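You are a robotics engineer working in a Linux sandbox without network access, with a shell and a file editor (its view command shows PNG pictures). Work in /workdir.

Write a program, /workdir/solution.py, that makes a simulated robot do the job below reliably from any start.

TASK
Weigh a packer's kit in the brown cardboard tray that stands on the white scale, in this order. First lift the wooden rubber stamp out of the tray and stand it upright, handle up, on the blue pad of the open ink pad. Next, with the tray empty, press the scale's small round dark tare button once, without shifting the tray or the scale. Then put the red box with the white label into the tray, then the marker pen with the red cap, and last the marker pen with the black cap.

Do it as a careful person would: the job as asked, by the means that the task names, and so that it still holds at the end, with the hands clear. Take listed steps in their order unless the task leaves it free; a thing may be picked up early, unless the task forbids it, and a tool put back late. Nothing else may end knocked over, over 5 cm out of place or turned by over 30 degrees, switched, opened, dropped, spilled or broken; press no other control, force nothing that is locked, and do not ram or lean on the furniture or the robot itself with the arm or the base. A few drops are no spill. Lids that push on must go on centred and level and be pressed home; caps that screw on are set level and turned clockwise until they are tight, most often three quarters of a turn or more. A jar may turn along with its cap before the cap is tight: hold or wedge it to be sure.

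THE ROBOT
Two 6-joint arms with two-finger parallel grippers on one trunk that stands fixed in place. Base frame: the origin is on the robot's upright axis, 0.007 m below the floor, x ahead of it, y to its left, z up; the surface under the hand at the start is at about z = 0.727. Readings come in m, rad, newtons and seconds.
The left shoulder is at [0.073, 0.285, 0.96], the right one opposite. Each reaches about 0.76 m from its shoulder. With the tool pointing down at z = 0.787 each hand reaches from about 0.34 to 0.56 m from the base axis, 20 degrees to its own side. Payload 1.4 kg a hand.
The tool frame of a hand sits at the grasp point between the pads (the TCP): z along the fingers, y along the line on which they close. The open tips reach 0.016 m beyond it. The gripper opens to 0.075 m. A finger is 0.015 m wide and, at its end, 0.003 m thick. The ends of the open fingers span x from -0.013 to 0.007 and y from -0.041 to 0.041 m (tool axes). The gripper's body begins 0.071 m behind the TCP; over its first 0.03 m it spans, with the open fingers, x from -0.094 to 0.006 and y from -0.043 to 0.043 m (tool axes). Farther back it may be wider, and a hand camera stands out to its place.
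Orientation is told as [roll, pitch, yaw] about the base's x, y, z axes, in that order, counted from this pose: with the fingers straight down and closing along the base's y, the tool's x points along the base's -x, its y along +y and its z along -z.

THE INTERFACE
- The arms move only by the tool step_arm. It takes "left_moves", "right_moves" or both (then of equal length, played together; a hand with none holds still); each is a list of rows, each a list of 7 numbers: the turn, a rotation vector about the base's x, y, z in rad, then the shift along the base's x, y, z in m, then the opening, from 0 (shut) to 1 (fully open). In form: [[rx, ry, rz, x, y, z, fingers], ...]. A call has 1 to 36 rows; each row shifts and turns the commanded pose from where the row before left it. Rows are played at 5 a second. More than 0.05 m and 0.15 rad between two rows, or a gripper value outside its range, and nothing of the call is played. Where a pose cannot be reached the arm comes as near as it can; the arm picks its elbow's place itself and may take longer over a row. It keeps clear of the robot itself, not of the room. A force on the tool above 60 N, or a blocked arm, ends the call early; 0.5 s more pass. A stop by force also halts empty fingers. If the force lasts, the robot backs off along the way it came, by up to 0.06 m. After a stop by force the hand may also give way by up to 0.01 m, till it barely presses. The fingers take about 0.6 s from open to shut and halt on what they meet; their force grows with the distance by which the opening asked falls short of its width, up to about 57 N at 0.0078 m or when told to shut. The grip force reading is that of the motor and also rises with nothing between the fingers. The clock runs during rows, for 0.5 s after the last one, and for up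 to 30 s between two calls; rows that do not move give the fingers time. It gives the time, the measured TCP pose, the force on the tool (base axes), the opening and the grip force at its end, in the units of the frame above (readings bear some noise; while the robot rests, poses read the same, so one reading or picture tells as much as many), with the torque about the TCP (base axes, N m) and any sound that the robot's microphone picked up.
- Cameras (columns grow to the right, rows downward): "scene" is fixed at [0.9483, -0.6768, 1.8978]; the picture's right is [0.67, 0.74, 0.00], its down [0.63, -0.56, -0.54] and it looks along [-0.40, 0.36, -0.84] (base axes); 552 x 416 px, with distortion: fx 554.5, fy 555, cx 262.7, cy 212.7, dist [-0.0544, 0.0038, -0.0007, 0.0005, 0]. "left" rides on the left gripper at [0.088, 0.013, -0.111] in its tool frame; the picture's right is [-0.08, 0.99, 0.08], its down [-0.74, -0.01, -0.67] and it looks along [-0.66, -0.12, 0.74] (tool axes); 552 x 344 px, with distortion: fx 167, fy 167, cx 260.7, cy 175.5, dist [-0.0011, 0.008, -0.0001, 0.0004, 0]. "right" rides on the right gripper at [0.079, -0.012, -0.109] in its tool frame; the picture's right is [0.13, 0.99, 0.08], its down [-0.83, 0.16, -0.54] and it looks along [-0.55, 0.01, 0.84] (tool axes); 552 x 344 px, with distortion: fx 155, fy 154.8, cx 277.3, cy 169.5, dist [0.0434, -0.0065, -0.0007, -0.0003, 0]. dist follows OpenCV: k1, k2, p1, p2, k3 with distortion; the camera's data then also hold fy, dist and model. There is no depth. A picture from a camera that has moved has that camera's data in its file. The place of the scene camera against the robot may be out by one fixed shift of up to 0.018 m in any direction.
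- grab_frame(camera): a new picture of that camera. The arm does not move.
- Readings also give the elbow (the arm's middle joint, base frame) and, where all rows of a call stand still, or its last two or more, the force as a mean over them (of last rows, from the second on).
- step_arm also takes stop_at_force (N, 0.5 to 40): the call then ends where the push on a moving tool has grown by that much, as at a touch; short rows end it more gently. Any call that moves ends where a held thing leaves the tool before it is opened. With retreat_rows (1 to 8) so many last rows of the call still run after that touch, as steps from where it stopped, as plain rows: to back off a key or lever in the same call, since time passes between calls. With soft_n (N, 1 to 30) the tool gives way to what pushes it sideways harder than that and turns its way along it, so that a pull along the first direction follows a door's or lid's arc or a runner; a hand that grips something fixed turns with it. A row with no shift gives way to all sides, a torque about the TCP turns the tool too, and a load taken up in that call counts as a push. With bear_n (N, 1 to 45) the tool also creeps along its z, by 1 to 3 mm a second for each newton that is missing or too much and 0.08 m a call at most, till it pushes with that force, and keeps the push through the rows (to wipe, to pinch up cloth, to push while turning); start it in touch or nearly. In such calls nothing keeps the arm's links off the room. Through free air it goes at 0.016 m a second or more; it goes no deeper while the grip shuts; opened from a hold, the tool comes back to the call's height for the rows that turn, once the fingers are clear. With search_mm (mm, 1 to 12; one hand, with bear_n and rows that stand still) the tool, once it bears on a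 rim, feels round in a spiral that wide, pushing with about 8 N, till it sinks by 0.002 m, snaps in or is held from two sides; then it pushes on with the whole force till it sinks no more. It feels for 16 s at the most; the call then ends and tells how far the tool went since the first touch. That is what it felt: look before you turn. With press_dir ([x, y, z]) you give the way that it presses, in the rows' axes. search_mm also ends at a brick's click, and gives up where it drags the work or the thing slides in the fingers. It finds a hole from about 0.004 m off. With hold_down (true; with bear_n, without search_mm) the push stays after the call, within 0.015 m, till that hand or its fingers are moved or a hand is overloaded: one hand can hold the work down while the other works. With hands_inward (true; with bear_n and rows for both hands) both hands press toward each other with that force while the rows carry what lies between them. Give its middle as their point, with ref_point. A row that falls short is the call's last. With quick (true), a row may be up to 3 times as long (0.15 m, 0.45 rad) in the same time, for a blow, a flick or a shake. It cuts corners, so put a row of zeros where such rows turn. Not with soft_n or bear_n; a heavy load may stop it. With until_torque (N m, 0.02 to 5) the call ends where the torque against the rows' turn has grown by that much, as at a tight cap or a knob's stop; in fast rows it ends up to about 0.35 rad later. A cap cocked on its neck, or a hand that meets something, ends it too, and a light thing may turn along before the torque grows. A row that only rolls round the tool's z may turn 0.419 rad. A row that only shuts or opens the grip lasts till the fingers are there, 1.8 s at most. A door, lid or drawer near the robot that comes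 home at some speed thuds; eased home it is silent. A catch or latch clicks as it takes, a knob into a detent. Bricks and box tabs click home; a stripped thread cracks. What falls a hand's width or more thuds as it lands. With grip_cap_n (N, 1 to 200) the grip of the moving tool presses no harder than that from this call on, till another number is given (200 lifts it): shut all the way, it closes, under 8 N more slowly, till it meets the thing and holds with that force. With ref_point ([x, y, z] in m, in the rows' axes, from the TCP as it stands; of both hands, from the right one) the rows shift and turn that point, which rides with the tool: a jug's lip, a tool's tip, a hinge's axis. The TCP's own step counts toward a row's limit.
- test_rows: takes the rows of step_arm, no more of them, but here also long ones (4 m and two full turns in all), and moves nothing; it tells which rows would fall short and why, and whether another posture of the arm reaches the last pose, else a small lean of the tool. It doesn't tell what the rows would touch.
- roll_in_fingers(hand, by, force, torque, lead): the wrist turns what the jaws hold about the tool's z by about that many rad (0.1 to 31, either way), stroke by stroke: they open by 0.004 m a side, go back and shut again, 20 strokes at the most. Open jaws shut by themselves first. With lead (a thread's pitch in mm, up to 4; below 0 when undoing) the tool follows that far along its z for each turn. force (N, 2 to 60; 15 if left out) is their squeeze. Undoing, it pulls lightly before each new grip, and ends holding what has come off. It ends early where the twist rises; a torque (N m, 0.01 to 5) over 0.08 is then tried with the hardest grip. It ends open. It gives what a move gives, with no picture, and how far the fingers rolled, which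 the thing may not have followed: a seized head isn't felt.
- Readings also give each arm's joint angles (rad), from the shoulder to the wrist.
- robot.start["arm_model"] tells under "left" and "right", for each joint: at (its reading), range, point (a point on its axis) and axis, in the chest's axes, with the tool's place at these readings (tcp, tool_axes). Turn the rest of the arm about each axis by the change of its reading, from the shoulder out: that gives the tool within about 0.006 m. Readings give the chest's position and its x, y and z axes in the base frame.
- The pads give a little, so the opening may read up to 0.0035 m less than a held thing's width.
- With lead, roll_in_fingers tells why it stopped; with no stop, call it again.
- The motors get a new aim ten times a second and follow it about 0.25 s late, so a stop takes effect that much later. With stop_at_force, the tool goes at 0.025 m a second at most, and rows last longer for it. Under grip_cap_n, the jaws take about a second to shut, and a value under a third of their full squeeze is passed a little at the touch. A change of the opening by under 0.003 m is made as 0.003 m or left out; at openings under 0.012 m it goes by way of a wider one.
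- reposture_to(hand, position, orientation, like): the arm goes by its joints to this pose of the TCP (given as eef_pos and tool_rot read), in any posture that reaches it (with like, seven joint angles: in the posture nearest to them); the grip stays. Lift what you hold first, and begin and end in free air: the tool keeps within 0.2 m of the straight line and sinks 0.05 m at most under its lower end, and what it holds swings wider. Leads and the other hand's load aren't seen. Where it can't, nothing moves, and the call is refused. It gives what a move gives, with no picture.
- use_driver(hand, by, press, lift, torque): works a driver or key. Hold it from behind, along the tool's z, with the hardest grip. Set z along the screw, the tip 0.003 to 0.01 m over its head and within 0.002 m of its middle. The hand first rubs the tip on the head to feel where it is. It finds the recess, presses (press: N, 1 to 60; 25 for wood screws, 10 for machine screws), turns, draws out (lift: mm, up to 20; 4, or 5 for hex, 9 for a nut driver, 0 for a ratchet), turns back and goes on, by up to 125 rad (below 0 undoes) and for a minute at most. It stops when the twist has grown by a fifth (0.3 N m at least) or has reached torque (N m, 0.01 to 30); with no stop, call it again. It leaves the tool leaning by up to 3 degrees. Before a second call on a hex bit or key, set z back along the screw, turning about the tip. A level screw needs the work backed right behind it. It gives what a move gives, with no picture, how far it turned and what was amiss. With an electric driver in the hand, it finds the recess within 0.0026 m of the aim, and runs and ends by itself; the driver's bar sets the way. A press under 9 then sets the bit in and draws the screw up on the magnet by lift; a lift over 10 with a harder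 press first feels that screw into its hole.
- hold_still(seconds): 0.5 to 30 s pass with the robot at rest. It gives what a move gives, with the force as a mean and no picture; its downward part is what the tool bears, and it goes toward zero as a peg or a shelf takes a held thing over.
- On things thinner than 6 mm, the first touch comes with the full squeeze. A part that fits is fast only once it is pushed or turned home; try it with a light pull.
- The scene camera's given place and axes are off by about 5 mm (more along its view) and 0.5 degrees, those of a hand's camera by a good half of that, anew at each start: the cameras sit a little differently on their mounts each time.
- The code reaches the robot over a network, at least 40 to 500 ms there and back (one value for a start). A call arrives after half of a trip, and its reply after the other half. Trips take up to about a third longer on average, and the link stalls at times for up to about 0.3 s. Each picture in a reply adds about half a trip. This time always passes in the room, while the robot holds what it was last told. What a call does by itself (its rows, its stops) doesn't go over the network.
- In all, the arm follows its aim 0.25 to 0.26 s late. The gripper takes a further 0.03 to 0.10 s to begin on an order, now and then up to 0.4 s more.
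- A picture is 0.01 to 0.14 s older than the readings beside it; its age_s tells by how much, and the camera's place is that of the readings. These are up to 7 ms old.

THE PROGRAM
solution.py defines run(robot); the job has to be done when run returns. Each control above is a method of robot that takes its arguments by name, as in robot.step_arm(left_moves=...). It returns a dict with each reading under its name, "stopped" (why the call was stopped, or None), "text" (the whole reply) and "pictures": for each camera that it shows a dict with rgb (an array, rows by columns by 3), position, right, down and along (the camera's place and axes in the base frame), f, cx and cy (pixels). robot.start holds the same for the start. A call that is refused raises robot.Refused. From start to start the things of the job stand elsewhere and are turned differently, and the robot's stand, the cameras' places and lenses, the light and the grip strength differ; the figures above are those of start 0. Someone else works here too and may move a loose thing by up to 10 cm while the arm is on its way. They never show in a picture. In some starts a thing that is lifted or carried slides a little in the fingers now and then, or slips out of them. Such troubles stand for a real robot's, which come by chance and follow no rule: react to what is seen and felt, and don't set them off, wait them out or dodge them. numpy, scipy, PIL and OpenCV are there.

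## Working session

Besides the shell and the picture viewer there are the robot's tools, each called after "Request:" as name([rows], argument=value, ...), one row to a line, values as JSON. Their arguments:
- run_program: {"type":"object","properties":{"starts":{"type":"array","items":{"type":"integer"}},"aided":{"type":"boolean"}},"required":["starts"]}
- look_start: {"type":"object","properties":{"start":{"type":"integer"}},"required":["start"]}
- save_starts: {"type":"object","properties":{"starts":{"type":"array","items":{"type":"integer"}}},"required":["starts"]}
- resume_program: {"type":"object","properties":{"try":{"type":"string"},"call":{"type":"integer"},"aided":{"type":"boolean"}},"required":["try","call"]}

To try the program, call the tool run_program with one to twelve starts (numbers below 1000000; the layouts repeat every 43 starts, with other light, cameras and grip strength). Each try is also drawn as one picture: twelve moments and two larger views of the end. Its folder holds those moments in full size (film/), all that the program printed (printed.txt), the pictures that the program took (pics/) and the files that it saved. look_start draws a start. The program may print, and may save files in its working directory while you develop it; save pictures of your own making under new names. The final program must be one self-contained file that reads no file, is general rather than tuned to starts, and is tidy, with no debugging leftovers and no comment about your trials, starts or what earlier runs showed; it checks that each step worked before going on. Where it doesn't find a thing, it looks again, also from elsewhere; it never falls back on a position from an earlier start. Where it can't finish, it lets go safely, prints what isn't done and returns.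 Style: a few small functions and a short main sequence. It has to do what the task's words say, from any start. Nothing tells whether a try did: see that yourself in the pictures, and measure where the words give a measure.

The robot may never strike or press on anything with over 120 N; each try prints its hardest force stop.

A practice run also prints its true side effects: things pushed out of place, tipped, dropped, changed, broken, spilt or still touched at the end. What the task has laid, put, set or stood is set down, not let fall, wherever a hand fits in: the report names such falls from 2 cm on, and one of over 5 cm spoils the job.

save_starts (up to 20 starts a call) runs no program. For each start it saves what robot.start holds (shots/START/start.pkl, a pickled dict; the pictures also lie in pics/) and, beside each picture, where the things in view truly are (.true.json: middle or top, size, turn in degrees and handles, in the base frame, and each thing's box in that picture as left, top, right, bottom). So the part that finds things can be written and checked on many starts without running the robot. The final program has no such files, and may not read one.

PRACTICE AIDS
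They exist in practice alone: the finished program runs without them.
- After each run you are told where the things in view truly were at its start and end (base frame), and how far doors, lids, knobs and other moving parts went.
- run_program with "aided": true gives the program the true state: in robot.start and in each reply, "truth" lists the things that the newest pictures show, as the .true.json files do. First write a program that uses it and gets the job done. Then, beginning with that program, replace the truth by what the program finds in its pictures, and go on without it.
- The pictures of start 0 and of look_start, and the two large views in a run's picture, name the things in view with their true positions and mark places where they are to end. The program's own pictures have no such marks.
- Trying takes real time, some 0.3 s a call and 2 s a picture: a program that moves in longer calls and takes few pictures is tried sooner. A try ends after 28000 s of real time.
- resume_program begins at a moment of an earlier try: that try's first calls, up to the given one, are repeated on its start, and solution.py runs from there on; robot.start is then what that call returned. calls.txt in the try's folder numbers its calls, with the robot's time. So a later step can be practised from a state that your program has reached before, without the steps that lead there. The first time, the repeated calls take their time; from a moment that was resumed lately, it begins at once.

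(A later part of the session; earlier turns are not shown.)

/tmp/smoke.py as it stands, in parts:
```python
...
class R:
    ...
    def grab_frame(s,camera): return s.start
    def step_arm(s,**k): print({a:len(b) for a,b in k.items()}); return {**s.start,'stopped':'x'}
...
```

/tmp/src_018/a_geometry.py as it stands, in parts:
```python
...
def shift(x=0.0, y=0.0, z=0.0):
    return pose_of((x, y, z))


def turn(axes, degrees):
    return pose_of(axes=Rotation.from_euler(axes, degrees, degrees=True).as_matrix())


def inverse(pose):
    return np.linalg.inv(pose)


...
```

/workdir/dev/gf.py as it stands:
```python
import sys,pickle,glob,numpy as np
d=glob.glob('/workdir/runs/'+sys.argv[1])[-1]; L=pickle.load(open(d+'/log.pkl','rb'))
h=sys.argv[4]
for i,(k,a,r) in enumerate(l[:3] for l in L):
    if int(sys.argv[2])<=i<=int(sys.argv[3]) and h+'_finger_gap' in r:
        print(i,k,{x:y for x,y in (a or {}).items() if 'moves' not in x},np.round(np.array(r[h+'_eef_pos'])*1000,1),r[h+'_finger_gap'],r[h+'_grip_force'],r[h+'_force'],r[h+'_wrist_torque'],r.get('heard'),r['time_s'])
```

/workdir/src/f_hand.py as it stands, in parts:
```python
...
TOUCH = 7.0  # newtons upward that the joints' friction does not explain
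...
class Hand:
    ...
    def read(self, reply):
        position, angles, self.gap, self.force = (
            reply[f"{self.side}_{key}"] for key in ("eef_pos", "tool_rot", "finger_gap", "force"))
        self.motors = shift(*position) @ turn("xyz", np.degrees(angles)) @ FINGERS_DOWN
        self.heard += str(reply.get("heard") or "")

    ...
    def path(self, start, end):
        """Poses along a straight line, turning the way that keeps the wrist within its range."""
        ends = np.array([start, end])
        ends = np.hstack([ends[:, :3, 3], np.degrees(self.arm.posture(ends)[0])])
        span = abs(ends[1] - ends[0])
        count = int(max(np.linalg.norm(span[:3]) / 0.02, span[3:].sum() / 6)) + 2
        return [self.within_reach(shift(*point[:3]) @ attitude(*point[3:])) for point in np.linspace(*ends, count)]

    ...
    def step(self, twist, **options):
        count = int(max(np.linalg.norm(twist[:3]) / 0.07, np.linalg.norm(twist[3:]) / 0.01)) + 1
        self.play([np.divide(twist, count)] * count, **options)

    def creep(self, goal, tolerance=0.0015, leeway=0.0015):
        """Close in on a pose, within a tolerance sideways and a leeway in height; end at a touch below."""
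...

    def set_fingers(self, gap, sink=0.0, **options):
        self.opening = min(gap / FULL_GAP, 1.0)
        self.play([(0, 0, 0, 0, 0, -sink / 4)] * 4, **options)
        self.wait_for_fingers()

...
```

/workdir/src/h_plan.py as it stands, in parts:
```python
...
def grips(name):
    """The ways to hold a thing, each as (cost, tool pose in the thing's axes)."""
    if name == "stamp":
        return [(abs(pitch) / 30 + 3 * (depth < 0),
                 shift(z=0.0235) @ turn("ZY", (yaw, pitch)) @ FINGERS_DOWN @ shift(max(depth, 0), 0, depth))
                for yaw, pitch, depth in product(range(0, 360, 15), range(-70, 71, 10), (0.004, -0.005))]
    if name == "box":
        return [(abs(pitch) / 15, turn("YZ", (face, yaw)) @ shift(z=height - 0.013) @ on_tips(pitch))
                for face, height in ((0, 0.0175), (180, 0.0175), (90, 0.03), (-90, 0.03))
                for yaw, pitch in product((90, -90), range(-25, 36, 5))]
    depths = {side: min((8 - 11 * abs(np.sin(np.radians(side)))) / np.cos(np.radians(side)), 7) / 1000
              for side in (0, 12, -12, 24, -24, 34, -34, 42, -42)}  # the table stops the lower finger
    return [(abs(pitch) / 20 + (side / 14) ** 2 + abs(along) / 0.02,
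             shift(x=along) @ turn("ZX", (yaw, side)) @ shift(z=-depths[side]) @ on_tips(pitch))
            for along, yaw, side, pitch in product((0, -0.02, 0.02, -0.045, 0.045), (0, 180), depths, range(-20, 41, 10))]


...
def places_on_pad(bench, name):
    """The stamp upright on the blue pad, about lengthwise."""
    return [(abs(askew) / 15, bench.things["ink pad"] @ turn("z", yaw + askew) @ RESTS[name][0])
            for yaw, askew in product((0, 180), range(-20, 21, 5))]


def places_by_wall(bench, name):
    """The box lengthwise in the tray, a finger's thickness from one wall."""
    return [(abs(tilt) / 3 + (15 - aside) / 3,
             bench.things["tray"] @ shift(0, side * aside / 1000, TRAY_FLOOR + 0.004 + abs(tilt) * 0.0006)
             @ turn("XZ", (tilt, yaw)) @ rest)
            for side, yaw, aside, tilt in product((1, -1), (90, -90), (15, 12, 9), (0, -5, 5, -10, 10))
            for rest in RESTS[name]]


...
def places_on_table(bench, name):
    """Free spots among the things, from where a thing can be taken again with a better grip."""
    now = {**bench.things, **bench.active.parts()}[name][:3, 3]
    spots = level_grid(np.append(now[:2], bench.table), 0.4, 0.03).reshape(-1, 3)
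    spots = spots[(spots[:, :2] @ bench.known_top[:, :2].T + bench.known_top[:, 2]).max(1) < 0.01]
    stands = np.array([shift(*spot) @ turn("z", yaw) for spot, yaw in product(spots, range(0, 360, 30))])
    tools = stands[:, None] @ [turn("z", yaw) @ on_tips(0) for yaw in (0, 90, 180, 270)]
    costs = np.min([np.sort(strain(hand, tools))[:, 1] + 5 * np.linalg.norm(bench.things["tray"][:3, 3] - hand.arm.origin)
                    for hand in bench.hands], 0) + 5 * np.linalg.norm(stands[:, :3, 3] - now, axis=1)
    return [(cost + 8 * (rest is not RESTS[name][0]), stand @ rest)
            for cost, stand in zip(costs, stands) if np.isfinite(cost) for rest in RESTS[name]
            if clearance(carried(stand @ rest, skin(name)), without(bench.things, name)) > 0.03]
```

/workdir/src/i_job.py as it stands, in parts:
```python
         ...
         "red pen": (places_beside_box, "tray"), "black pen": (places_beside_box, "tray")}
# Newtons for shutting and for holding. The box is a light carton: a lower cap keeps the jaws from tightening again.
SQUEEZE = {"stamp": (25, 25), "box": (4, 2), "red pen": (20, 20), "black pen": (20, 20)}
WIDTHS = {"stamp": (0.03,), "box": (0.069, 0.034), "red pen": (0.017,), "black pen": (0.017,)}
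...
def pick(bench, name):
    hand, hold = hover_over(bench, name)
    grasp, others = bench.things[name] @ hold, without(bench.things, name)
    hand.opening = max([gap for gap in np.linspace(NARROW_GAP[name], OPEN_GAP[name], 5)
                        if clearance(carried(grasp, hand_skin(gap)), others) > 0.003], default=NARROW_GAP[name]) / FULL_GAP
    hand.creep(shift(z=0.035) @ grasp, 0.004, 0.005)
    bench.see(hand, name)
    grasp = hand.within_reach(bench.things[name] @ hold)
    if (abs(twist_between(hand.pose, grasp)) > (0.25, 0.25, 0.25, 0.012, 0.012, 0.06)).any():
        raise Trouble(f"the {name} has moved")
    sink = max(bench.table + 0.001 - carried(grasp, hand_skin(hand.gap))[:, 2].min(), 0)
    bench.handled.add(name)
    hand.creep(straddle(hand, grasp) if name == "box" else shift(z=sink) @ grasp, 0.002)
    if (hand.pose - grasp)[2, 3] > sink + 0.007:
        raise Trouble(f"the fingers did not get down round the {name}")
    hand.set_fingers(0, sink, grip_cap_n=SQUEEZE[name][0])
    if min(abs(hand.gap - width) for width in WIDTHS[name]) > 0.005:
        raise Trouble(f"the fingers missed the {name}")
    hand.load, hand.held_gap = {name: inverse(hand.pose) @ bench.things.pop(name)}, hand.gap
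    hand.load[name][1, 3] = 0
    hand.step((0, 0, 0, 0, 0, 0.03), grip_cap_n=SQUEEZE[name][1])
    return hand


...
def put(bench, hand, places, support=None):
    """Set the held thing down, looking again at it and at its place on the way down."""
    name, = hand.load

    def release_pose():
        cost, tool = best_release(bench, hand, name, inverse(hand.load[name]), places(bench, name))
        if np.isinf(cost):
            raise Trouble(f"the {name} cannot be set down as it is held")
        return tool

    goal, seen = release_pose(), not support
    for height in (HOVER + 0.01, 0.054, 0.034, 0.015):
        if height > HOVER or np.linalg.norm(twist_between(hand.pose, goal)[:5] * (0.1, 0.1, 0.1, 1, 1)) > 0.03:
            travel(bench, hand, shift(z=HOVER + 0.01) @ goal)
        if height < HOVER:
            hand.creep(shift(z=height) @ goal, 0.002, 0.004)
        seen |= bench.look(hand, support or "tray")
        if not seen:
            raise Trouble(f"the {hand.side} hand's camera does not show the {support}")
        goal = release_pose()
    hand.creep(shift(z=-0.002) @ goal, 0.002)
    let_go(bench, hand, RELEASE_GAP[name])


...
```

```bash
cd /workdir; grep -c "left the tool" runs/*/trace.txt runs/*/printed.txt | grep -v ":0"; grep -n -B9 -A12 "! .*left the tool" runs/019_start36/trace.txt | cut -c1-190; python dev/gf.py 019_start15 110 116 right;  python dev/gf.py 019_start15 163 172 right; python dev/gf.py 019_start15 188 197 right
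```

```text
runs/019_start15/trace.txt:4
runs/019_start19/trace.txt:2
runs/019_start36/trace.txt:2
runs/019_start15/printed.txt:2
runs/019_start19/printed.txt:1
runs/019_start36/printed.txt:1
39-While bringing the red pen: the red pen has moved
40-104   fingers 0.0569 0.0 F [-7.9, 1.6, 0.9] t 219.7
41-108 look right red pen True 0/1 tra0.86 ink0.69 red0.95 sca0.95 sta0.15 box0.76 (708 -459 734|39 0 -0) err[-1.4 4.3 0.8 -9.2 6.5 6.8]
42-108 PLAN red pen ('right', '(-22 5 12|-167 27 -153)', array([-16.,  40.,  14.,  56.]))
43-110   fingers 0.0749 0.0 F [6.1, -0.3, 0.2] t 231.8
44-112 look right red pen True 0/1 ink0.72 red0.95 bla0.71 (702 -461 734|40 0 -0) err[-0.4 3.3 0.7 -8.5 8.6 -1.8]
45-115 look right red pen True 0/1 ink0.62 red0.94 bla0.74 (700 -462 734|40 0 -0) err[-0.4 3.4 0.5 -7.8 9.7 -1.7]
46-118   crept [0.1 0.0 0.1 -0.3 -0.4 -1.2] F [-7.7, 2.4, 1.0]
47-121   fingers 0.0148 16.5 F [1.4, -1.1, 0.0] t 248.3
48:   ! 122 {'stopped': 'stopped in row 5 (right hand): the held thing left the tool; the commanded pose is now the measured one'}
49-While bringing the red pen: stopped in row 5 (right hand): the held thing left the tool; the commanded pose is now the measured one
50-125   fingers 0.0148 0.0 F [-3.6, 1.1, -1.1] t 255.3
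51-130 look right red pen True 0/1 ink0.84 bla0.81 red0.93 (699 -469 734|35 0 0) err[-0.3 3.4 0.9 -6.7 8.6 -3.2]
52-130 PLAN red pen ('right', '(-50 2 11|-170 39 -164)', array([-23.,  36.,  29.,  53.]))
53-132   fingers 0.0749 0.2 F [-0.9, 0.7, -1.5] t 268.6
54-134 look right red pen True 0/1 ink0.76 bla0.80 red0.95 (698 -472 734|36 0 0) err[0.2 2.9 1.0 -4.6 8.3 -2.7]
55-137 look right red pen True 0/1 tra0.32 ink0.88 bla0.70 sca0.81 red0.93 (697 -464 734|35 0 0) err[-0.1 3.4 0.5 -3.9 18.7 0.1]
56-140   crept [-0.3 0.1 -0.2 -0.2 -0.6 -0.2] F [-3.4, 2.2, 1.8]
57-142   fingers 0.016 16.3 F [-1.4, 0.1, 0.7] t 285.6
58-145 look right tray True 0/1 tra0.85 ink0.59 bla0.87 sca0.95 box0.69 red0.84 (452 -204 743|93 -0 0) err[-1.0 2.5 2.1 4.4 9.6 14.9] (-26 0 37|179 -40 -168)
59-148 look right tray True 0/1 tra0.87 ink0.64 bla0.84 sca0.97 box0.65 red0.76 (453 -205 743|93 -0 0) err[-1.2 2.7 2.3 4.7 7.9 14.0] (-26 0 37|180 -40 -168)
60-151 look right tray True 0/1 tra0.93 ink0.28 bla0.80 sca0.95 box0.84 red0.81 (454 -204 743|92 -0 0) err[-1.3 2.8 2.4 5.8 6.6 13.7] (-28 -0 33|-180 -35 -169)
110 step_arm {} [ 553.6 -246.7  755.8] 0.042 0.1 [-5.4, -0.4, 1.7] [0.02, 0.03, 0.0] None 202.1
111 step_arm {'grip_cap_n': 20} [ 554.5 -246.6  752.4] 0.0211 0.1 [-5.5, -1.3, 1.5] [0.02, 0.01, 0.07] None 203.8
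112 hold_still {'seconds': 0.5} [ 554.5 -246.7  752.6] 0.0158 18.0 [-3.3, -2.0, -0.3] [0.04, -0.05, 0.01] None 204.8
113 hold_still {'seconds': 0.5} [ 554.4 -246.8  752.3] 0.0158 17.8 [-3.9, -0.4, 0.5] [0.03, 0.04, 0.02] None 205.9
114 step_arm {'grip_cap_n': 20} [ 556.3 -246.9  779.5] 0.0158 18.2 [0.9, -0.2, -2.3] [0.0, -0.04, 0.03] None 207.5
115 step_arm {} [ 543.1 -168.3  810.5] 0.0 17.9 [0.2, -0.3, -0.2] [-0.01, 0.0, 0.0] None 210.4
116 hold_still {'seconds': 0.5} [ 543.2 -168.3  810.6] 0.0 19.0 [-0.1, 0.3, -0.1] [-0.02, 0.0, 0.02] None 211.6
163 step_arm {} [709.  -13.2 793.8] 0.042 0.0 [-0.5, -0.4, -2.2] [0.02, -0.03, -0.04] None 279.7
165 step_arm {} [707.9 -11.2 781.5] 0.042 0.0 [6.8, 2.5, -0.9] [-0.02, 0.07, 0.03] None 281.3
166 step_arm {} [706.2  -7.9 778.3] 0.042 0.0 [3.1, 1.4, -0.2] [-0.04, 0.01, 0.01] None 282.3
167 step_arm {} [707.9  -7.9 776.7] 0.042 0.1 [-8.6, -4.5, 2.1] [0.04, -0.04, 0.01] None 283.3
168 step_arm {} [706.9  -9.6 770.6] 0.042 0.1 [-3.7, -1.4, 2.7] [-0.01, -0.02, 0.0] None 284.3
169 step_arm {'grip_cap_n': 20} [706.   -9.5 762.5] 0.0211 0.0 [4.6, 1.8, 0.1] [-0.05, 0.1, 0.06] None 285.9
170 hold_still {'seconds': 0.5} [707.7  -7.8 764.3] 0.0 0.1 [7.0, 3.6, -1.6] [0.01, -0.02, 0.05] None 286.9
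171 hold_still {'seconds': 0.5} [707.6  -8.1 763.7] 0.0 0.1 [1.5, 0.7, 1.7] [0.0, -0.06, 0.03] None 288.0
172 hold_still {'seconds': 0.5} [707.5  -8.1 763.7] 0.0 0.0 [1.0, 0.8, 1.0] [0.02, -0.05, 0.01] None 289.1
188 step_arm {} [727.4 -15.7 779.7] 0.042 0.0 [-7.0, -2.7, 2.2] [-0.02, -0.03, -0.02] None 309.8
189 step_arm {} [729.6 -15.2 774.2] 0.042 0.1 [-5.2, -2.5, 1.7] [0.0, 0.02, 0.07] None 310.8
190 step_arm {} [728.7 -16.1 768.6] 0.042 0.0 [1.1, 0.7, 0.9] [-0.03, 0.03, 0.01] None 311.8
191 step_arm {'grip_cap_n': 20} [731.4 -15.1 761.7] 0.018 0.1 [7.1, 3.7, -2.6] [0.0, 0.04, 0.08] None 313.6
192 hold_still {'seconds': 0.5} [731.  -15.4 760.6] 0.0151 17.3 [-5.7, -2.1, 1.5] [-0.02, -0.04, 0.01] None 314.6
193 hold_still {'seconds': 0.5} [731.  -15.4 760.6] 0.0151 17.2 [-4.0, -2.5, 1.5] [-0.03, -0.08, 0.01] None 315.7
194 step_arm {'grip_cap_n': 20} [728.8 -17.1 776.1] 0.0151 17.1 [6.8, 3.8, -3.2] [0.01, -0.04, 0.02] None 317.3
195 hold_still {'seconds': 0.5} [728.7 -17.1 776.1] 0.0151 17.6 [6.2, 2.8, -3.7] [0.02, -0.07, 0.03] None 318.5
196 step_arm {} [729.  -17.4 838.6] 0.0 45.8 [-1.6, 0.4, -0.7] [0.05, -0.03, 0.0] None 320.8
197 hold_still {'seconds': 0.5} [728.  -16.7 837.3] 0.0 45.8 [-0.7, 0.6, -0.5] [-0.01, 0.01, -0.01] None 321.9
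```

```bash
cd /workdir; python dev/gf.py 019_start19 50 61 right; cat > solution.py <<'E'
def run(robot):
    h='right'; z=robot.start[h+'_eef_pos'][2]
    for i in range(14):
        r=robot.step_arm(right_moves=[[0,0,0,0,0,-0.002,0.56],[0]*6+[0.56]])
        print(i,'%.1f'%((r[h+'_eef_pos'][2]-z)*1000),r[h+'_force'],r[h+'_wrist_torque'],r[h+'_tool_rot']); z=r[h+'_eef_pos'][2]
        robot.grab_frame(camera=h)
E
```

```text
50 step_arm {} [330.6   4.8 778.4] 0.0 45.7 [-0.4, -0.2, 2.5] [-0.06, 0.03, 0.03] None 92.1
51 step_arm {} [330.8   5.5 770.5] 0.0 45.5 [0.0, 0.1, 1.4] [-0.07, 0.05, 0.0] None 93.2
52 step_arm {} [329.7   5.1 768.2] 0.0 45.9 [0.8, 0.1, 2.0] [-0.04, 0.01, 0.0] None 94.3
53 step_arm {} [329.1   4.8 766.4] 0.0 45.1 [0.8, -0.8, 2.2] [-0.02, 0.04, 0.06] None 95.4
54 step_arm {} [329.8   4.8 764.7] 0.0 45.4 [0.5, 0.5, 1.0] [-0.01, -0.04, 0.03] None 96.5
55 step_arm {} [329.5   5.1 764.7] 0.0 45.4 [0.8, 0.6, 2.4] [-0.01, 0.01, 0.01] None 97.6
56 step_arm {} [329.8   4.8 764.5] 0.0 44.9 [0.1, -0.3, 2.3] [-0.01, 0.0, 0.02] None 98.7
57 step_arm {} [329.7   5.  764.4] 0.0 45.1 [0.1, 0.3, 3.5] [-0.02, 0.03, 0.02] None 99.8
58 step_arm {} [329.9   5.  764.1] 0.0 45.4 [0.2, -0.6, 4.7] [0.02, 0.03, 0.03] None 100.9
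59 step_arm {} [330.1   4.8 763.7] 0.0 45.2 [-0.2, -0.8, 5.9] [0.02, 0.02, 0.01] None 102.0
60 step_arm {} [329.7   5.2 762.9] 0.0 45.5 [-1.8, -3.0, 6.9] [-0.01, 0.08, -0.01] click 103.2
61 step_arm {} [329.9   3.5 808.3] 0.0 45.8 [0.2, 0.1, -2.9] [0.02, -0.05, -0.04] None 105.3
```

Request:
resume_program(try="019_start15", call=168)

```text
start 15: the program ran to its end; ended at 300 s after 28 calls; force stops 0; side effects: the hand isn't clear of marker; picture: runs/024_start15/film.png
truly, at the start (base frame, m): rubber stamp middle [0.477, 0.029, 0.788], turned 49.0 degrees; ink pad top [0.53, 0.242, 0.741], turned -10.0 degrees; packing scale tare button middle [0.356, 0.06, 0.746], slid to -0.0 (shut 0.0, open 0.002); sealed box of zip bags middle [0.239, -0.147, 0.745], turned 109.0 degrees; packing tray middle [0.477, 0.029, 0.77], turned 49.0 degrees; marker pen middle [0.554, -0.253, 0.736], turned 65.0 degrees; marker pen middle [0.694, 0.005, 0.736], turned 145.0 degrees; packing scale middle [0.457, 0.046, 0.736], turned -131.0 degrees; ink pad middle [0.536, 0.278, 0.735], turned -10.0 degrees; wooden bench dog middle [0.271, -0.492, 0.75], turned 49.0 degrees
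truly, at the end (base frame, m): rubber stamp middle [0.531, 0.242, 0.78], turned -10.0 degrees; ink pad top [0.53, 0.242, 0.741], turned -10.0 degrees; packing scale tare button middle [0.356, 0.06, 0.746], slid to -0.0 (shut 0.0, open 0.002); sealed box of zip bags middle [0.464, 0.04, 0.767], turned -41.0 degrees; packing tray middle [0.476, 0.03, 0.77], turned 49.0 degrees; marker pen middle [0.512, -0.001, 0.757], turned 49.0 degrees; marker pen middle [0.694, 0.005, 0.736], turned 145.0 degrees; batch card middle [0.934, 0.004, 0.727], its own corners [[0.947, 0.076, 0.727], [0.863, -0.019, 0.727], [0.92, -0.069, 0.727], [1.004, 0.026, 0.727]], 100% lying open; packing scale middle [0.457, 0.046, 0.736], turned -131.0 degrees; ink pad middle [0.536, 0.278, 0.735], turned -10.0 degrees
truly, parts that move: packing scale tare button slides from 0 (shut) to 2 (open) mm: -0 at the start, -0 to 1 on the way, -0 at the end
0 -2.2 [2.0, 1.4, 1.3] [-0.03, 0.04, 0.03] [-0.775, 0.194, 2.424]
1 -1.6 [-2.1, -1.3, 1.3] [-0.07, 0.12, -0.01] [-0.778, 0.196, 2.424]
2 -0.3 [-5.5, -2.7, 2.3] [-0.05, 0.05, 0.04] [-0.778, 0.196, 2.424]
3 0.7 [2.9, 1.0, 0.7] [-0.04, 0.13, 0.04] [-0.78, 0.197, 2.425]
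4 -1.0 [-15.7, -6.8, 6.6] [-0.03, 0.07, 0.02] [-0.782, 0.197, 2.423]
5 0.5 [-4.1, -2.5, 5.1] [-0.07, 0.17, 0.05] [-0.787, 0.199, 2.422]
6 0.3 [4.7, 2.7, 2.2] [-0.08, 0.17, 0.0] [-0.792, 0.202, 2.421]
7 -0.1 [-1.0, -1.0, 3.6] [-0.07, 0.15, -0.04] [-0.794, 0.202, 2.42]
8 -0.3 [-7.5, -3.2, 4.7] [-0.03, 0.19, 0.04] [-0.792, 0.202, 2.421]
9 0.0 [-3.6, -2.0, 3.7] [-0.1, 0.19, -0.04] [-0.796, 0.204, 2.419]
10 -0.1 [-7.0, -3.7, 5.6] [-0.06, 0.12, -0.02] [-0.798, 0.204, 2.419]
11 -0.2 [-0.9, -1.3, 3.4] [-0.08, 0.18, 0.01] [-0.801, 0.206, 2.419]
12 -0.1 [-2.2, -1.2, 4.2] [-0.06, 0.13, 0.03] [-0.805, 0.208, 2.417]
13 -0.3 [-9.9, -4.3, 7.0] [-0.06, 0.2, 0.02] [-0.81, 0.209, 2.417]
```

Request:
resume_program(try="019_start36", call=118)

```text
start 36: the program ran to its end; ended at 267 s after 28 calls; force stops 0; side effects: the hand isn't clear of red marker; picture: runs/025_start36/film.png
truly, at the start (base frame, m): rubber stamp middle [0.45, -0.214, 0.771], turned 93.0 degrees; ink pad top [0.435, 0.076, 0.724], turned -64.0 degrees; packing scale tare button middle [0.34, -0.274, 0.729], slid to -0.0 (shut 0.0, open 0.002); sealed box of zip bags middle [0.3, -0.392, 0.728], turned 38.0 degrees; packing tray middle [0.45, -0.214, 0.753], turned 93.0 degrees; marker pen middle [0.635, -0.408, 0.719], turned 53.0 degrees; marker pen middle [0.708, 0.015, 0.719], turned -71.0 degrees; packing scale middle [0.424, -0.216, 0.719], turned -87.0 degrees; ink pad middle [0.467, 0.092, 0.718], turned -64.0 degrees
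truly, at the end (base frame, m): rubber stamp middle [0.437, 0.078, 0.763], turned 116.0 degrees; ink pad top [0.435, 0.076, 0.724], turned -64.0 degrees; packing scale tare button middle [0.34, -0.274, 0.729], slid to -0.0 (shut 0.0, open 0.002); sealed box of zip bags middle [0.463, -0.214, 0.75], turned 3.0 degrees; packing tray middle [0.45, -0.214, 0.753], turned 93.0 degrees; marker pen middle [0.705, -0.466, 0.719], turned 41.0 degrees; marker pen middle [0.708, 0.015, 0.719], turned -71.0 degrees; empty zip bag middle [0.702, -0.618, 0.716]; empty zip bag middle [0.723, -0.61, 0.715]; empty zip bag middle [0.693, -0.627, 0.715]; empty zip bag middle [0.7, -0.625, 0.717]; empty zip bag middle [0.71, -0.623, 0.718]; empty zip bag middle [0.727, -0.618, 0.717]; empty zip bag middle [0.731, -0.62, 0.719]; empty zip bag middle [0.737, -0.617, 0.716]; wooden bench dog middle [0.605, -0.616, 0.733], turned 86.0 degrees
truly, parts that move: packing scale tare button slides from 0 (shut) to 2 (open) mm: -0 at the start, -0 to 1.6 on the way, -0 at the end
0 -0.5 [-6.2, 1.3, 3.0] [0.0, 0.05, 0.01] [-0.525, -0.515, 0.935]
1 -1.4 [-4.6, 1.9, 1.6] [0.04, 0.05, 0.0] [-0.527, -0.515, 0.937]
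2 -2.5 [-6.3, 2.0, 2.1] [0.0, 0.04, 0.0] [-0.529, -0.514, 0.937]
3 -1.7 [-7.5, 2.2, 2.1] [0.06, 0.02, 0.01] [-0.527, -0.515, 0.937]
4 -0.2 [-9.1, 2.2, 4.3] [0.02, 0.06, -0.02] [-0.527, -0.515, 0.937]
5 0.0 [-9.8, 2.7, 4.6] [0.01, 0.0, 0.05] [-0.527, -0.515, 0.937]
6 -0.1 [-4.5, 1.8, 3.5] [0.07, 0.11, -0.03] [-0.527, -0.515, 0.937]
7 -0.3 [-8.5, 1.1, 6.1] [0.05, 0.18, 0.03] [-0.527, -0.515, 0.937]
8 0.0 [-6.2, 1.7, 4.4] [0.05, 0.13, 0.03] [-0.527, -0.515, 0.937]
9 -0.3 [-8.4, 2.2, 5.9] [0.1, 0.2, 0.04] [-0.527, -0.515, 0.937]
10 -0.1 [-10.0, 2.3, 5.9] [0.06, 0.21, 0.11] [-0.527, -0.515, 0.937]
11 -0.3 [-10.5, 3.2, 8.2] [0.06, 0.2, 0.04] [-0.525, -0.515, 0.936]
12 0.0 [-10.2, 3.1, 7.4] [0.09, 0.17, 0.07] [-0.524, -0.515, 0.936]
13 -0.3 [-11.0, 3.1, 8.8] [0.06, 0.19, 0.11] [-0.524, -0.515, 0.936]
```

```bash
cd /workdir; cp -r src /tmp/src_019; cat dev/ed.py; python - <<'E'
import sys; sys.path.insert(0,'dev')
def sub(f,a,b):
    s=open('src/'+f).read(); assert s.count(a)==1,(f,a,s.count(a)); open('src/'+f,'w').write(s.replace(a,b))
sub('f_hand.py','''    def set_fingers(self''','''    def touch_down(self):
        """Lower the hand in small steps until it stops following, as it does once it rests on something."""
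        aim = self.motors[2, 3]
        for _ in range(7):
            if self.motors[2, 3] < aim + 0.0035 and self.force[2] < TOUCH:
                self.step((0, 0, 0, 0, 0, -0.0025))
                aim -= 0.0025

    def set_fingers(self''')
sub('i_job.py','''# Newtons for shutting and for holding. The box is a light carton: a lower cap keeps the jaws from tightening again.
SQUEEZE = {"stamp": (25, 25), "box": (4, 2), "red pen": (20, 20), "black pen": (20, 20)}''','''SQUEEZE = {"stamp": 25, "box": 1.5, "red pen": 20, "black pen": 20}  # newtons; the box is a light carton''')
sub('i_job.py','''    hand.set_fingers(0, sink, grip_cap_n=SQUEEZE[name][0])''','''    if "pen" in name:
        hand.touch_down()
    hand.set_fingers(0, sink, grip_cap_n=SQUEEZE[name])''')
sub('i_job.py','''    hand.load, hand.held_gap = {name: inverse(hand.pose) @ bench.things.pop(name)}, hand.gap
    hand.load[name][1, 3] = 0
    hand.step((0, 0, 0, 0, 0, 0.03), grip_cap_n=SQUEEZE[name][1])''','''    hand.error[5] += max((grasp - hand.pose)[2, 3] - 0.002, 0)  # what was felt counts for more than what was seen
    hand.load, hand.held_gap = {name: inverse(hand.pose) @ bench.things.pop(name)}, hand.gap
    hand.load[name][1, 3] = 0
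    hand.step((0, 0, 0, 0, 0, 0.035))''')
sub('i_job.py','''    hand.creep(shift(z=-0.002) @ goal, 0.002)
''','''    hand.creep(shift(z=0.002) @ goal, 0.002)
    if support != "tray":  # the tray would slide under a push
        hand.touch_down()
''')
sub('h_plan.py','TRAY_FLOOR + 0.004 + abs(tilt)','TRAY_FLOOR + abs(tilt)')
sub('h_plan.py','(0, -0.02, 0.02, -0.045, 0.045)','(0, -0.02, 0.02, -0.04, 0.04, -0.055, 0.055)')
E
```

```text
def sub(p,a,b):
    p='/workdir/'+p; s=open(p).read(); assert a in s,(p,a); open(p,'w').write(s.replace(a,b))
def between(p,a,b,new):
    p='/workdir/'+p; s=open(p).read(); i=s.index(a); j=s.index(b,i) if b else len(s); open(p,'w').write(s[:i]+new+s[j:])
```

```bash
cd /workdir; python - <<'E'
import sys; sys.path.insert(0,'dev')
from ed import *
sub('src/i_job.py','hand.creep(shift(z=0.002) @ goal, 0.002)','hand.creep(goal, 0.002)')
sub('src/h_plan.py','TRAY_FLOOR + abs(tilt)','TRAY_FLOOR + 0.002 + abs(tilt)')
sub('src/h_plan.py','''bench.things["ink pad"] @ turn("z", yaw + askew)''','''bench.things["ink pad"] @ shift(z=0.003) @ turn("z", yaw + askew)''')
sub('src/h_plan.py','np.append(now[:2], bench.table)','np.append(now[:2], bench.table + 0.003)')
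E
dev/build.sh
```

```text
(no output)
```

Request:
run_program(starts=[15,19,36,35,28,16])

```text
start 15: the program ran to its end; ended at 443 s after 281 calls; force stops 0; side effects: none; picture: runs/026_start15/film.png
truly, at the start (base frame, m): rubber stamp middle [0.477, 0.029, 0.788], turned 49.0 degrees; ink pad top [0.53, 0.242, 0.741], turned -10.0 degrees; packing scale tare button middle [0.356, 0.06, 0.746], slid to -0.0 (shut 0.0, open 0.002); sealed box of zip bags middle [0.239, -0.147, 0.745], turned 109.0 degrees; packing tray middle [0.477, 0.029, 0.77], turned 49.0 degrees; marker pen middle [0.554, -0.253, 0.736], turned 65.0 degrees; marker pen middle [0.694, 0.005, 0.736], turned 145.0 degrees; packing scale middle [0.457, 0.046, 0.736], turned -131.0 degrees; ink pad middle [0.536, 0.278, 0.735], turned -10.0 degrees; wooden bench dog middle [0.271, -0.492, 0.75], turned 49.0 degrees
truly, at the end (base frame, m): rubber stamp middle [0.531, 0.241, 0.78], turned -10.0 degrees; ink pad top [0.53, 0.242, 0.741], turned -10.0 degrees; packing scale tare button middle [0.356, 0.06, 0.746], slid to -0.0 (shut 0.0, open 0.002); sealed box of zip bags middle [0.464, 0.04, 0.767], turned 140.0 degrees; packing tray middle [0.476, 0.029, 0.77], turned 49.0 degrees; marker pen middle [0.513, 0.001, 0.758], turned 50.0 degrees; marker pen middle [0.699, 0.011, 0.735], turned 145.0 degrees; wooden bench dog middle [0.271, -0.492, 0.75], turned 49.0 degrees; empty zip bag middle [0.335, -0.555, 0.731]; empty zip bag middle [0.341, -0.558, 0.733]; empty zip bag middle [0.348, -0.553, 0.732]; empty zip bag middle [0.351, -0.562, 0.735]; empty zip bag middle [0.369, -0.56, 0.732]; cotton swab middle [0.318, -0.647, 0.772], turned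 179.0 degrees; empty zip bag middle [0.367, -0.568, 0.734]; lopsided swab middle [0.273, -0.664, 0.784], turned 50.0 degrees
truly, parts that move: packing scale tare button slides from 0 (shut) to 2 (open) mm: -0 at the start, -0 to 0.9 on the way, -0 at the end
While bringing the box: stopped in row 15 (left hand): the held thing left the tool; the commanded pose is now the measured one
While bringing the red pen: the red pen has moved
While bringing the black pen: the fingers missed the black pen
While bringing the black pen: no hand can take the black pen
While bringing the black pen: no hand can take the black pen
While bringing the black pen: no hand can take the black pen
While bringing the black pen: no hand can take the black pen
While bringing the black pen: no hand can take the black pen
While bringing the black pen: no hand can take the black pen
Giving up: the black pen has not got to the tray
Not done: put the black pen into the tray; check the result
calls 281 robot time 442.9 cpu 56

start 19: the program ran to its end; ended at 372 s after 188 calls; force stops 0; side effects: none; picture: runs/026_start19/film.png
truly, at the start (base frame, m): rubber stamp middle [0.451, 0.035, 0.787], turned 83.0 degrees; ink pad top [0.475, 0.256, 0.74], turned 96.0 degrees; packing scale tare button middle [0.333, -0.007, 0.745], slid to -0.0 (shut 0.0, open 0.002); sealed box of zip bags middle [0.357, -0.164, 0.743], turned -139.0 degrees; packing tray middle [0.451, 0.035, 0.769], turned 83.0 degrees; marker pen middle [0.656, -0.267, 0.735], turned 145.0 degrees; marker pen middle [0.679, 0.101, 0.735], turned -159.0 degrees; packing scale middle [0.425, 0.038, 0.735], turned -97.0 degrees; ink pad middle [0.439, 0.253, 0.734], turned 96.0 degrees
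truly, at the end (base frame, m): rubber stamp middle [0.476, 0.255, 0.779], turned 96.0 degrees; ink pad top [0.475, 0.256, 0.74], turned 96.0 degrees; packing scale tare button middle [0.333, -0.007, 0.745], slid to -0.0 (shut 0.0, open 0.002); sealed box of zip bags middle [0.438, 0.039, 0.765], turned -8.0 degrees; packing tray middle [0.45, 0.035, 0.769], turned 83.0 degrees; marker pen middle [0.5, 0.027, 0.756], turned -96.0 degrees; marker pen middle [0.483, 0.034, 0.758], turned 82.0 degrees; ink pad middle [0.439, 0.253, 0.734], turned 96.0 degrees; wooden bench dog middle [0.565, -0.648, 0.749], turned 83.0 degrees
truly, parts that move: packing scale tare button slides from 0 (shut) to 2 (open) mm: -0 at the start, -0 to 0.9 on the way, -0 at the end
While bringing the box: the box has moved
Done.
calls 188 robot time 361.6 cpu 90

start 36: the program ran to its end; ended at 362 s after 173 calls; force stops 0; side effects: marker pen was let fall 2 cm into its place; picture: runs/026_start36/film.png
truly, at the start (base frame, m): rubber stamp middle [0.45, -0.214, 0.771], turned 93.0 degrees; ink pad top [0.435, 0.076, 0.724], turned -64.0 degrees; packing scale tare button middle [0.34, -0.274, 0.729], slid to -0.0 (shut 0.0, open 0.002); sealed box of zip bags middle [0.3, -0.392, 0.728], turned 38.0 degrees; packing tray middle [0.45, -0.214, 0.753], turned 93.0 degrees; marker pen middle [0.635, -0.408, 0.719], turned 53.0 degrees; marker pen middle [0.708, 0.015, 0.719], turned -71.0 degrees; packing scale middle [0.424, -0.216, 0.719], turned -87.0 degrees; ink pad middle [0.467, 0.092, 0.718], turned -64.0 degrees
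truly, at the end (base frame, m): rubber stamp middle [0.438, 0.08, 0.763], turned 116.0 degrees; ink pad top [0.435, 0.076, 0.724], turned -64.0 degrees; packing scale tare button middle [0.34, -0.274, 0.729], slid to -0.0 (shut 0.0, open 0.002); sealed box of zip bags middle [0.464, -0.214, 0.75], turned 4.0 degrees; packing tray middle [0.45, -0.217, 0.753], turned 94.0 degrees; marker pen middle [0.419, -0.217, 0.74], turned 96.0 degrees; marker pen middle [0.397, -0.221, 0.741], turned -85.0 degrees; packing scale middle [0.424, -0.216, 0.719], turned -87.0 degrees; wooden bench dog middle [0.605, -0.616, 0.733], turned 86.0 degrees
truly, parts that move: packing scale tare button slides from 0 (shut) to 2 (open) mm: -0 at the start, -0 to 1.5 on the way, -0 at the end
Done.
calls 173 robot time 353.8 cpu 72

start 35: the program ran to its end; ended at 368 s after 180 calls; force stops 0; side effects: none; picture: runs/026_start35/film.png
truly, at the start (base frame, m): rubber stamp middle [0.55, -0.045, 0.778], turned 82.0 degrees; ink pad top [0.401, 0.211, 0.731], turned -111.0 degrees; packing scale tare button middle [0.431, -0.083, 0.736], slid to -0.0 (shut 0.0, open 0.002); sealed box of zip bags middle [0.393, -0.266, 0.734], turned -20.0 degrees; packing tray middle [0.55, -0.045, 0.76], turned 82.0 degrees; marker pen middle [0.794, -0.307, 0.726], turned 52.0 degrees; marker pen middle [0.669, 0.193, 0.726], turned 75.0 degrees; ink pad middle [0.435, 0.198, 0.725], turned -111.0 degrees; packing scale middle [0.524, -0.041, 0.726], turned -98.0 degrees
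truly, at the end (base frame, m): rubber stamp middle [0.406, 0.209, 0.77], turned 68.0 degrees; ink pad top [0.401, 0.211, 0.731], turned -111.0 degrees; packing scale tare button middle [0.431, -0.083, 0.736], slid to -0.0 (shut 0.0, open 0.002); sealed box of zip bags middle [0.538, -0.035, 0.756], turned -6.0 degrees; packing tray middle [0.553, -0.037, 0.76], turned 83.0 degrees; marker pen middle [0.608, -0.041, 0.747], turned 84.0 degrees; marker pen middle [0.582, -0.041, 0.749], turned 83.0 degrees; ink pad middle [0.435, 0.198, 0.725], turned -111.0 degrees; wooden bench dog middle [0.599, -0.612, 0.74], turned 88.0 degrees
truly, parts that move: packing scale tare button slides from 0 (shut) to 2 (open) mm: -0 at the start, -0 to 1.2 on the way, -0 at the end
Done.
calls 180 robot time 361.4 cpu 63

start 28: the program ran to its end; ended at 490 s after 225 calls; force stops 0; side effects: marker pen was let fall 2 cm into its place; picture: runs/026_start28/film.png
truly, at the start (base frame, m): rubber stamp middle [0.535, -0.018, 0.773], turned 98.0 degrees; ink pad top [0.464, 0.18, 0.726], turned -42.0 degrees; packing scale tare button middle [0.432, -0.088, 0.731], slid to -0.0 (shut 0.0, open 0.002); sealed box of zip bags middle [0.406, -0.207, 0.729], turned -136.0 degrees; packing tray middle [0.535, -0.018, 0.755], turned 98.0 degrees; marker pen middle [0.733, -0.226, 0.721], turned 146.0 degrees; marker pen middle [0.738, 0.221, 0.721], turned -155.0 degrees; ink pad middle [0.488, 0.207, 0.72], turned -42.0 degrees; packing scale middle [0.509, -0.021, 0.721], turned -82.0 degrees
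truly, at the end (base frame, m): rubber stamp middle [0.468, 0.179, 0.765], turned 138.0 degrees; ink pad top [0.464, 0.18, 0.726], turned -42.0 degrees; packing scale tare button middle [0.432, -0.088, 0.731], slid to -0.0 (shut 0.0, open 0.002); sealed box of zip bags middle [0.516, -0.02, 0.751], turned -169.0 degrees; packing tray middle [0.535, -0.016, 0.755], turned 99.0 degrees; marker pen middle [0.56, -0.013, 0.743], turned 101.0 degrees; marker pen middle [0.58, -0.005, 0.742], turned 104.0 degrees; ink pad middle [0.488, 0.207, 0.72], turned -42.0 degrees; wooden bench dog middle [0.641, -0.601, 0.735], turned 89.0 degrees
truly, parts that move: packing scale tare button slides from 0 (shut) to 2 (open) mm: -0 at the start, -0 to 1 on the way, -0 at the end
While bringing the red pen: the fingers missed the red pen
While bringing the black pen: no hand can take the black pen
While bringing the black pen: no hand can take the black pen
While bringing the black pen: no hand can take the black pen
Done.
calls 225 robot time 483.0 cpu 125

start 16: the program ran to its end; ended at 298 s after 156 calls; force stops 0; side effects: none; picture: runs/026_start16/film.png
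truly, at the start (base frame, m): rubber stamp middle [0.395, -0.065, 0.776], turned 95.0 degrees; ink pad top [0.358, 0.127, 0.729], turned -7.0 degrees; packing scale tare button middle [0.288, -0.13, 0.734], slid to -0.0 (shut 0.0, open 0.002); sealed box of zip bags middle [0.25, -0.275, 0.732], turned -124.0 degrees; packing tray middle [0.395, -0.065, 0.758], turned 95.0 degrees; marker pen middle [0.57, -0.222, 0.724], turned -11.0 degrees; marker pen middle [0.556, 0.061, 0.724], turned -49.0 degrees; packing scale middle [0.369, -0.068, 0.724], turned -85.0 degrees; ink pad middle [0.363, 0.163, 0.723], turned -7.0 degrees
truly, at the end (base frame, m): rubber stamp middle [0.36, 0.128, 0.768], turned -9.0 degrees; ink pad top [0.358, 0.127, 0.729], turned -7.0 degrees; packing scale tare button middle [0.288, -0.13, 0.734], slid to -0.0 (shut 0.0, open 0.002); sealed box of zip bags middle [0.407, -0.064, 0.754], turned -175.0 degrees; packing tray middle [0.39, -0.066, 0.758], turned 95.0 degrees; marker pen middle [0.364, -0.068, 0.745], turned 96.0 degrees; marker pen middle [0.34, -0.074, 0.745], turned -85.0 degrees; wooden bench dog middle [0.578, -0.598, 0.738], turned 89.0 degrees; ink pad middle [0.363, 0.163, 0.723], turned -7.0 degrees; packing scale middle [0.369, -0.068, 0.724], turned -85.0 degrees
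truly, parts that move: packing scale tare button slides from 0 (shut) to 2 (open) mm: -0 at the start, -0 to 1 on the way, -0 at the end
Done.
calls 156 robot time 291.3 cpu 59
```

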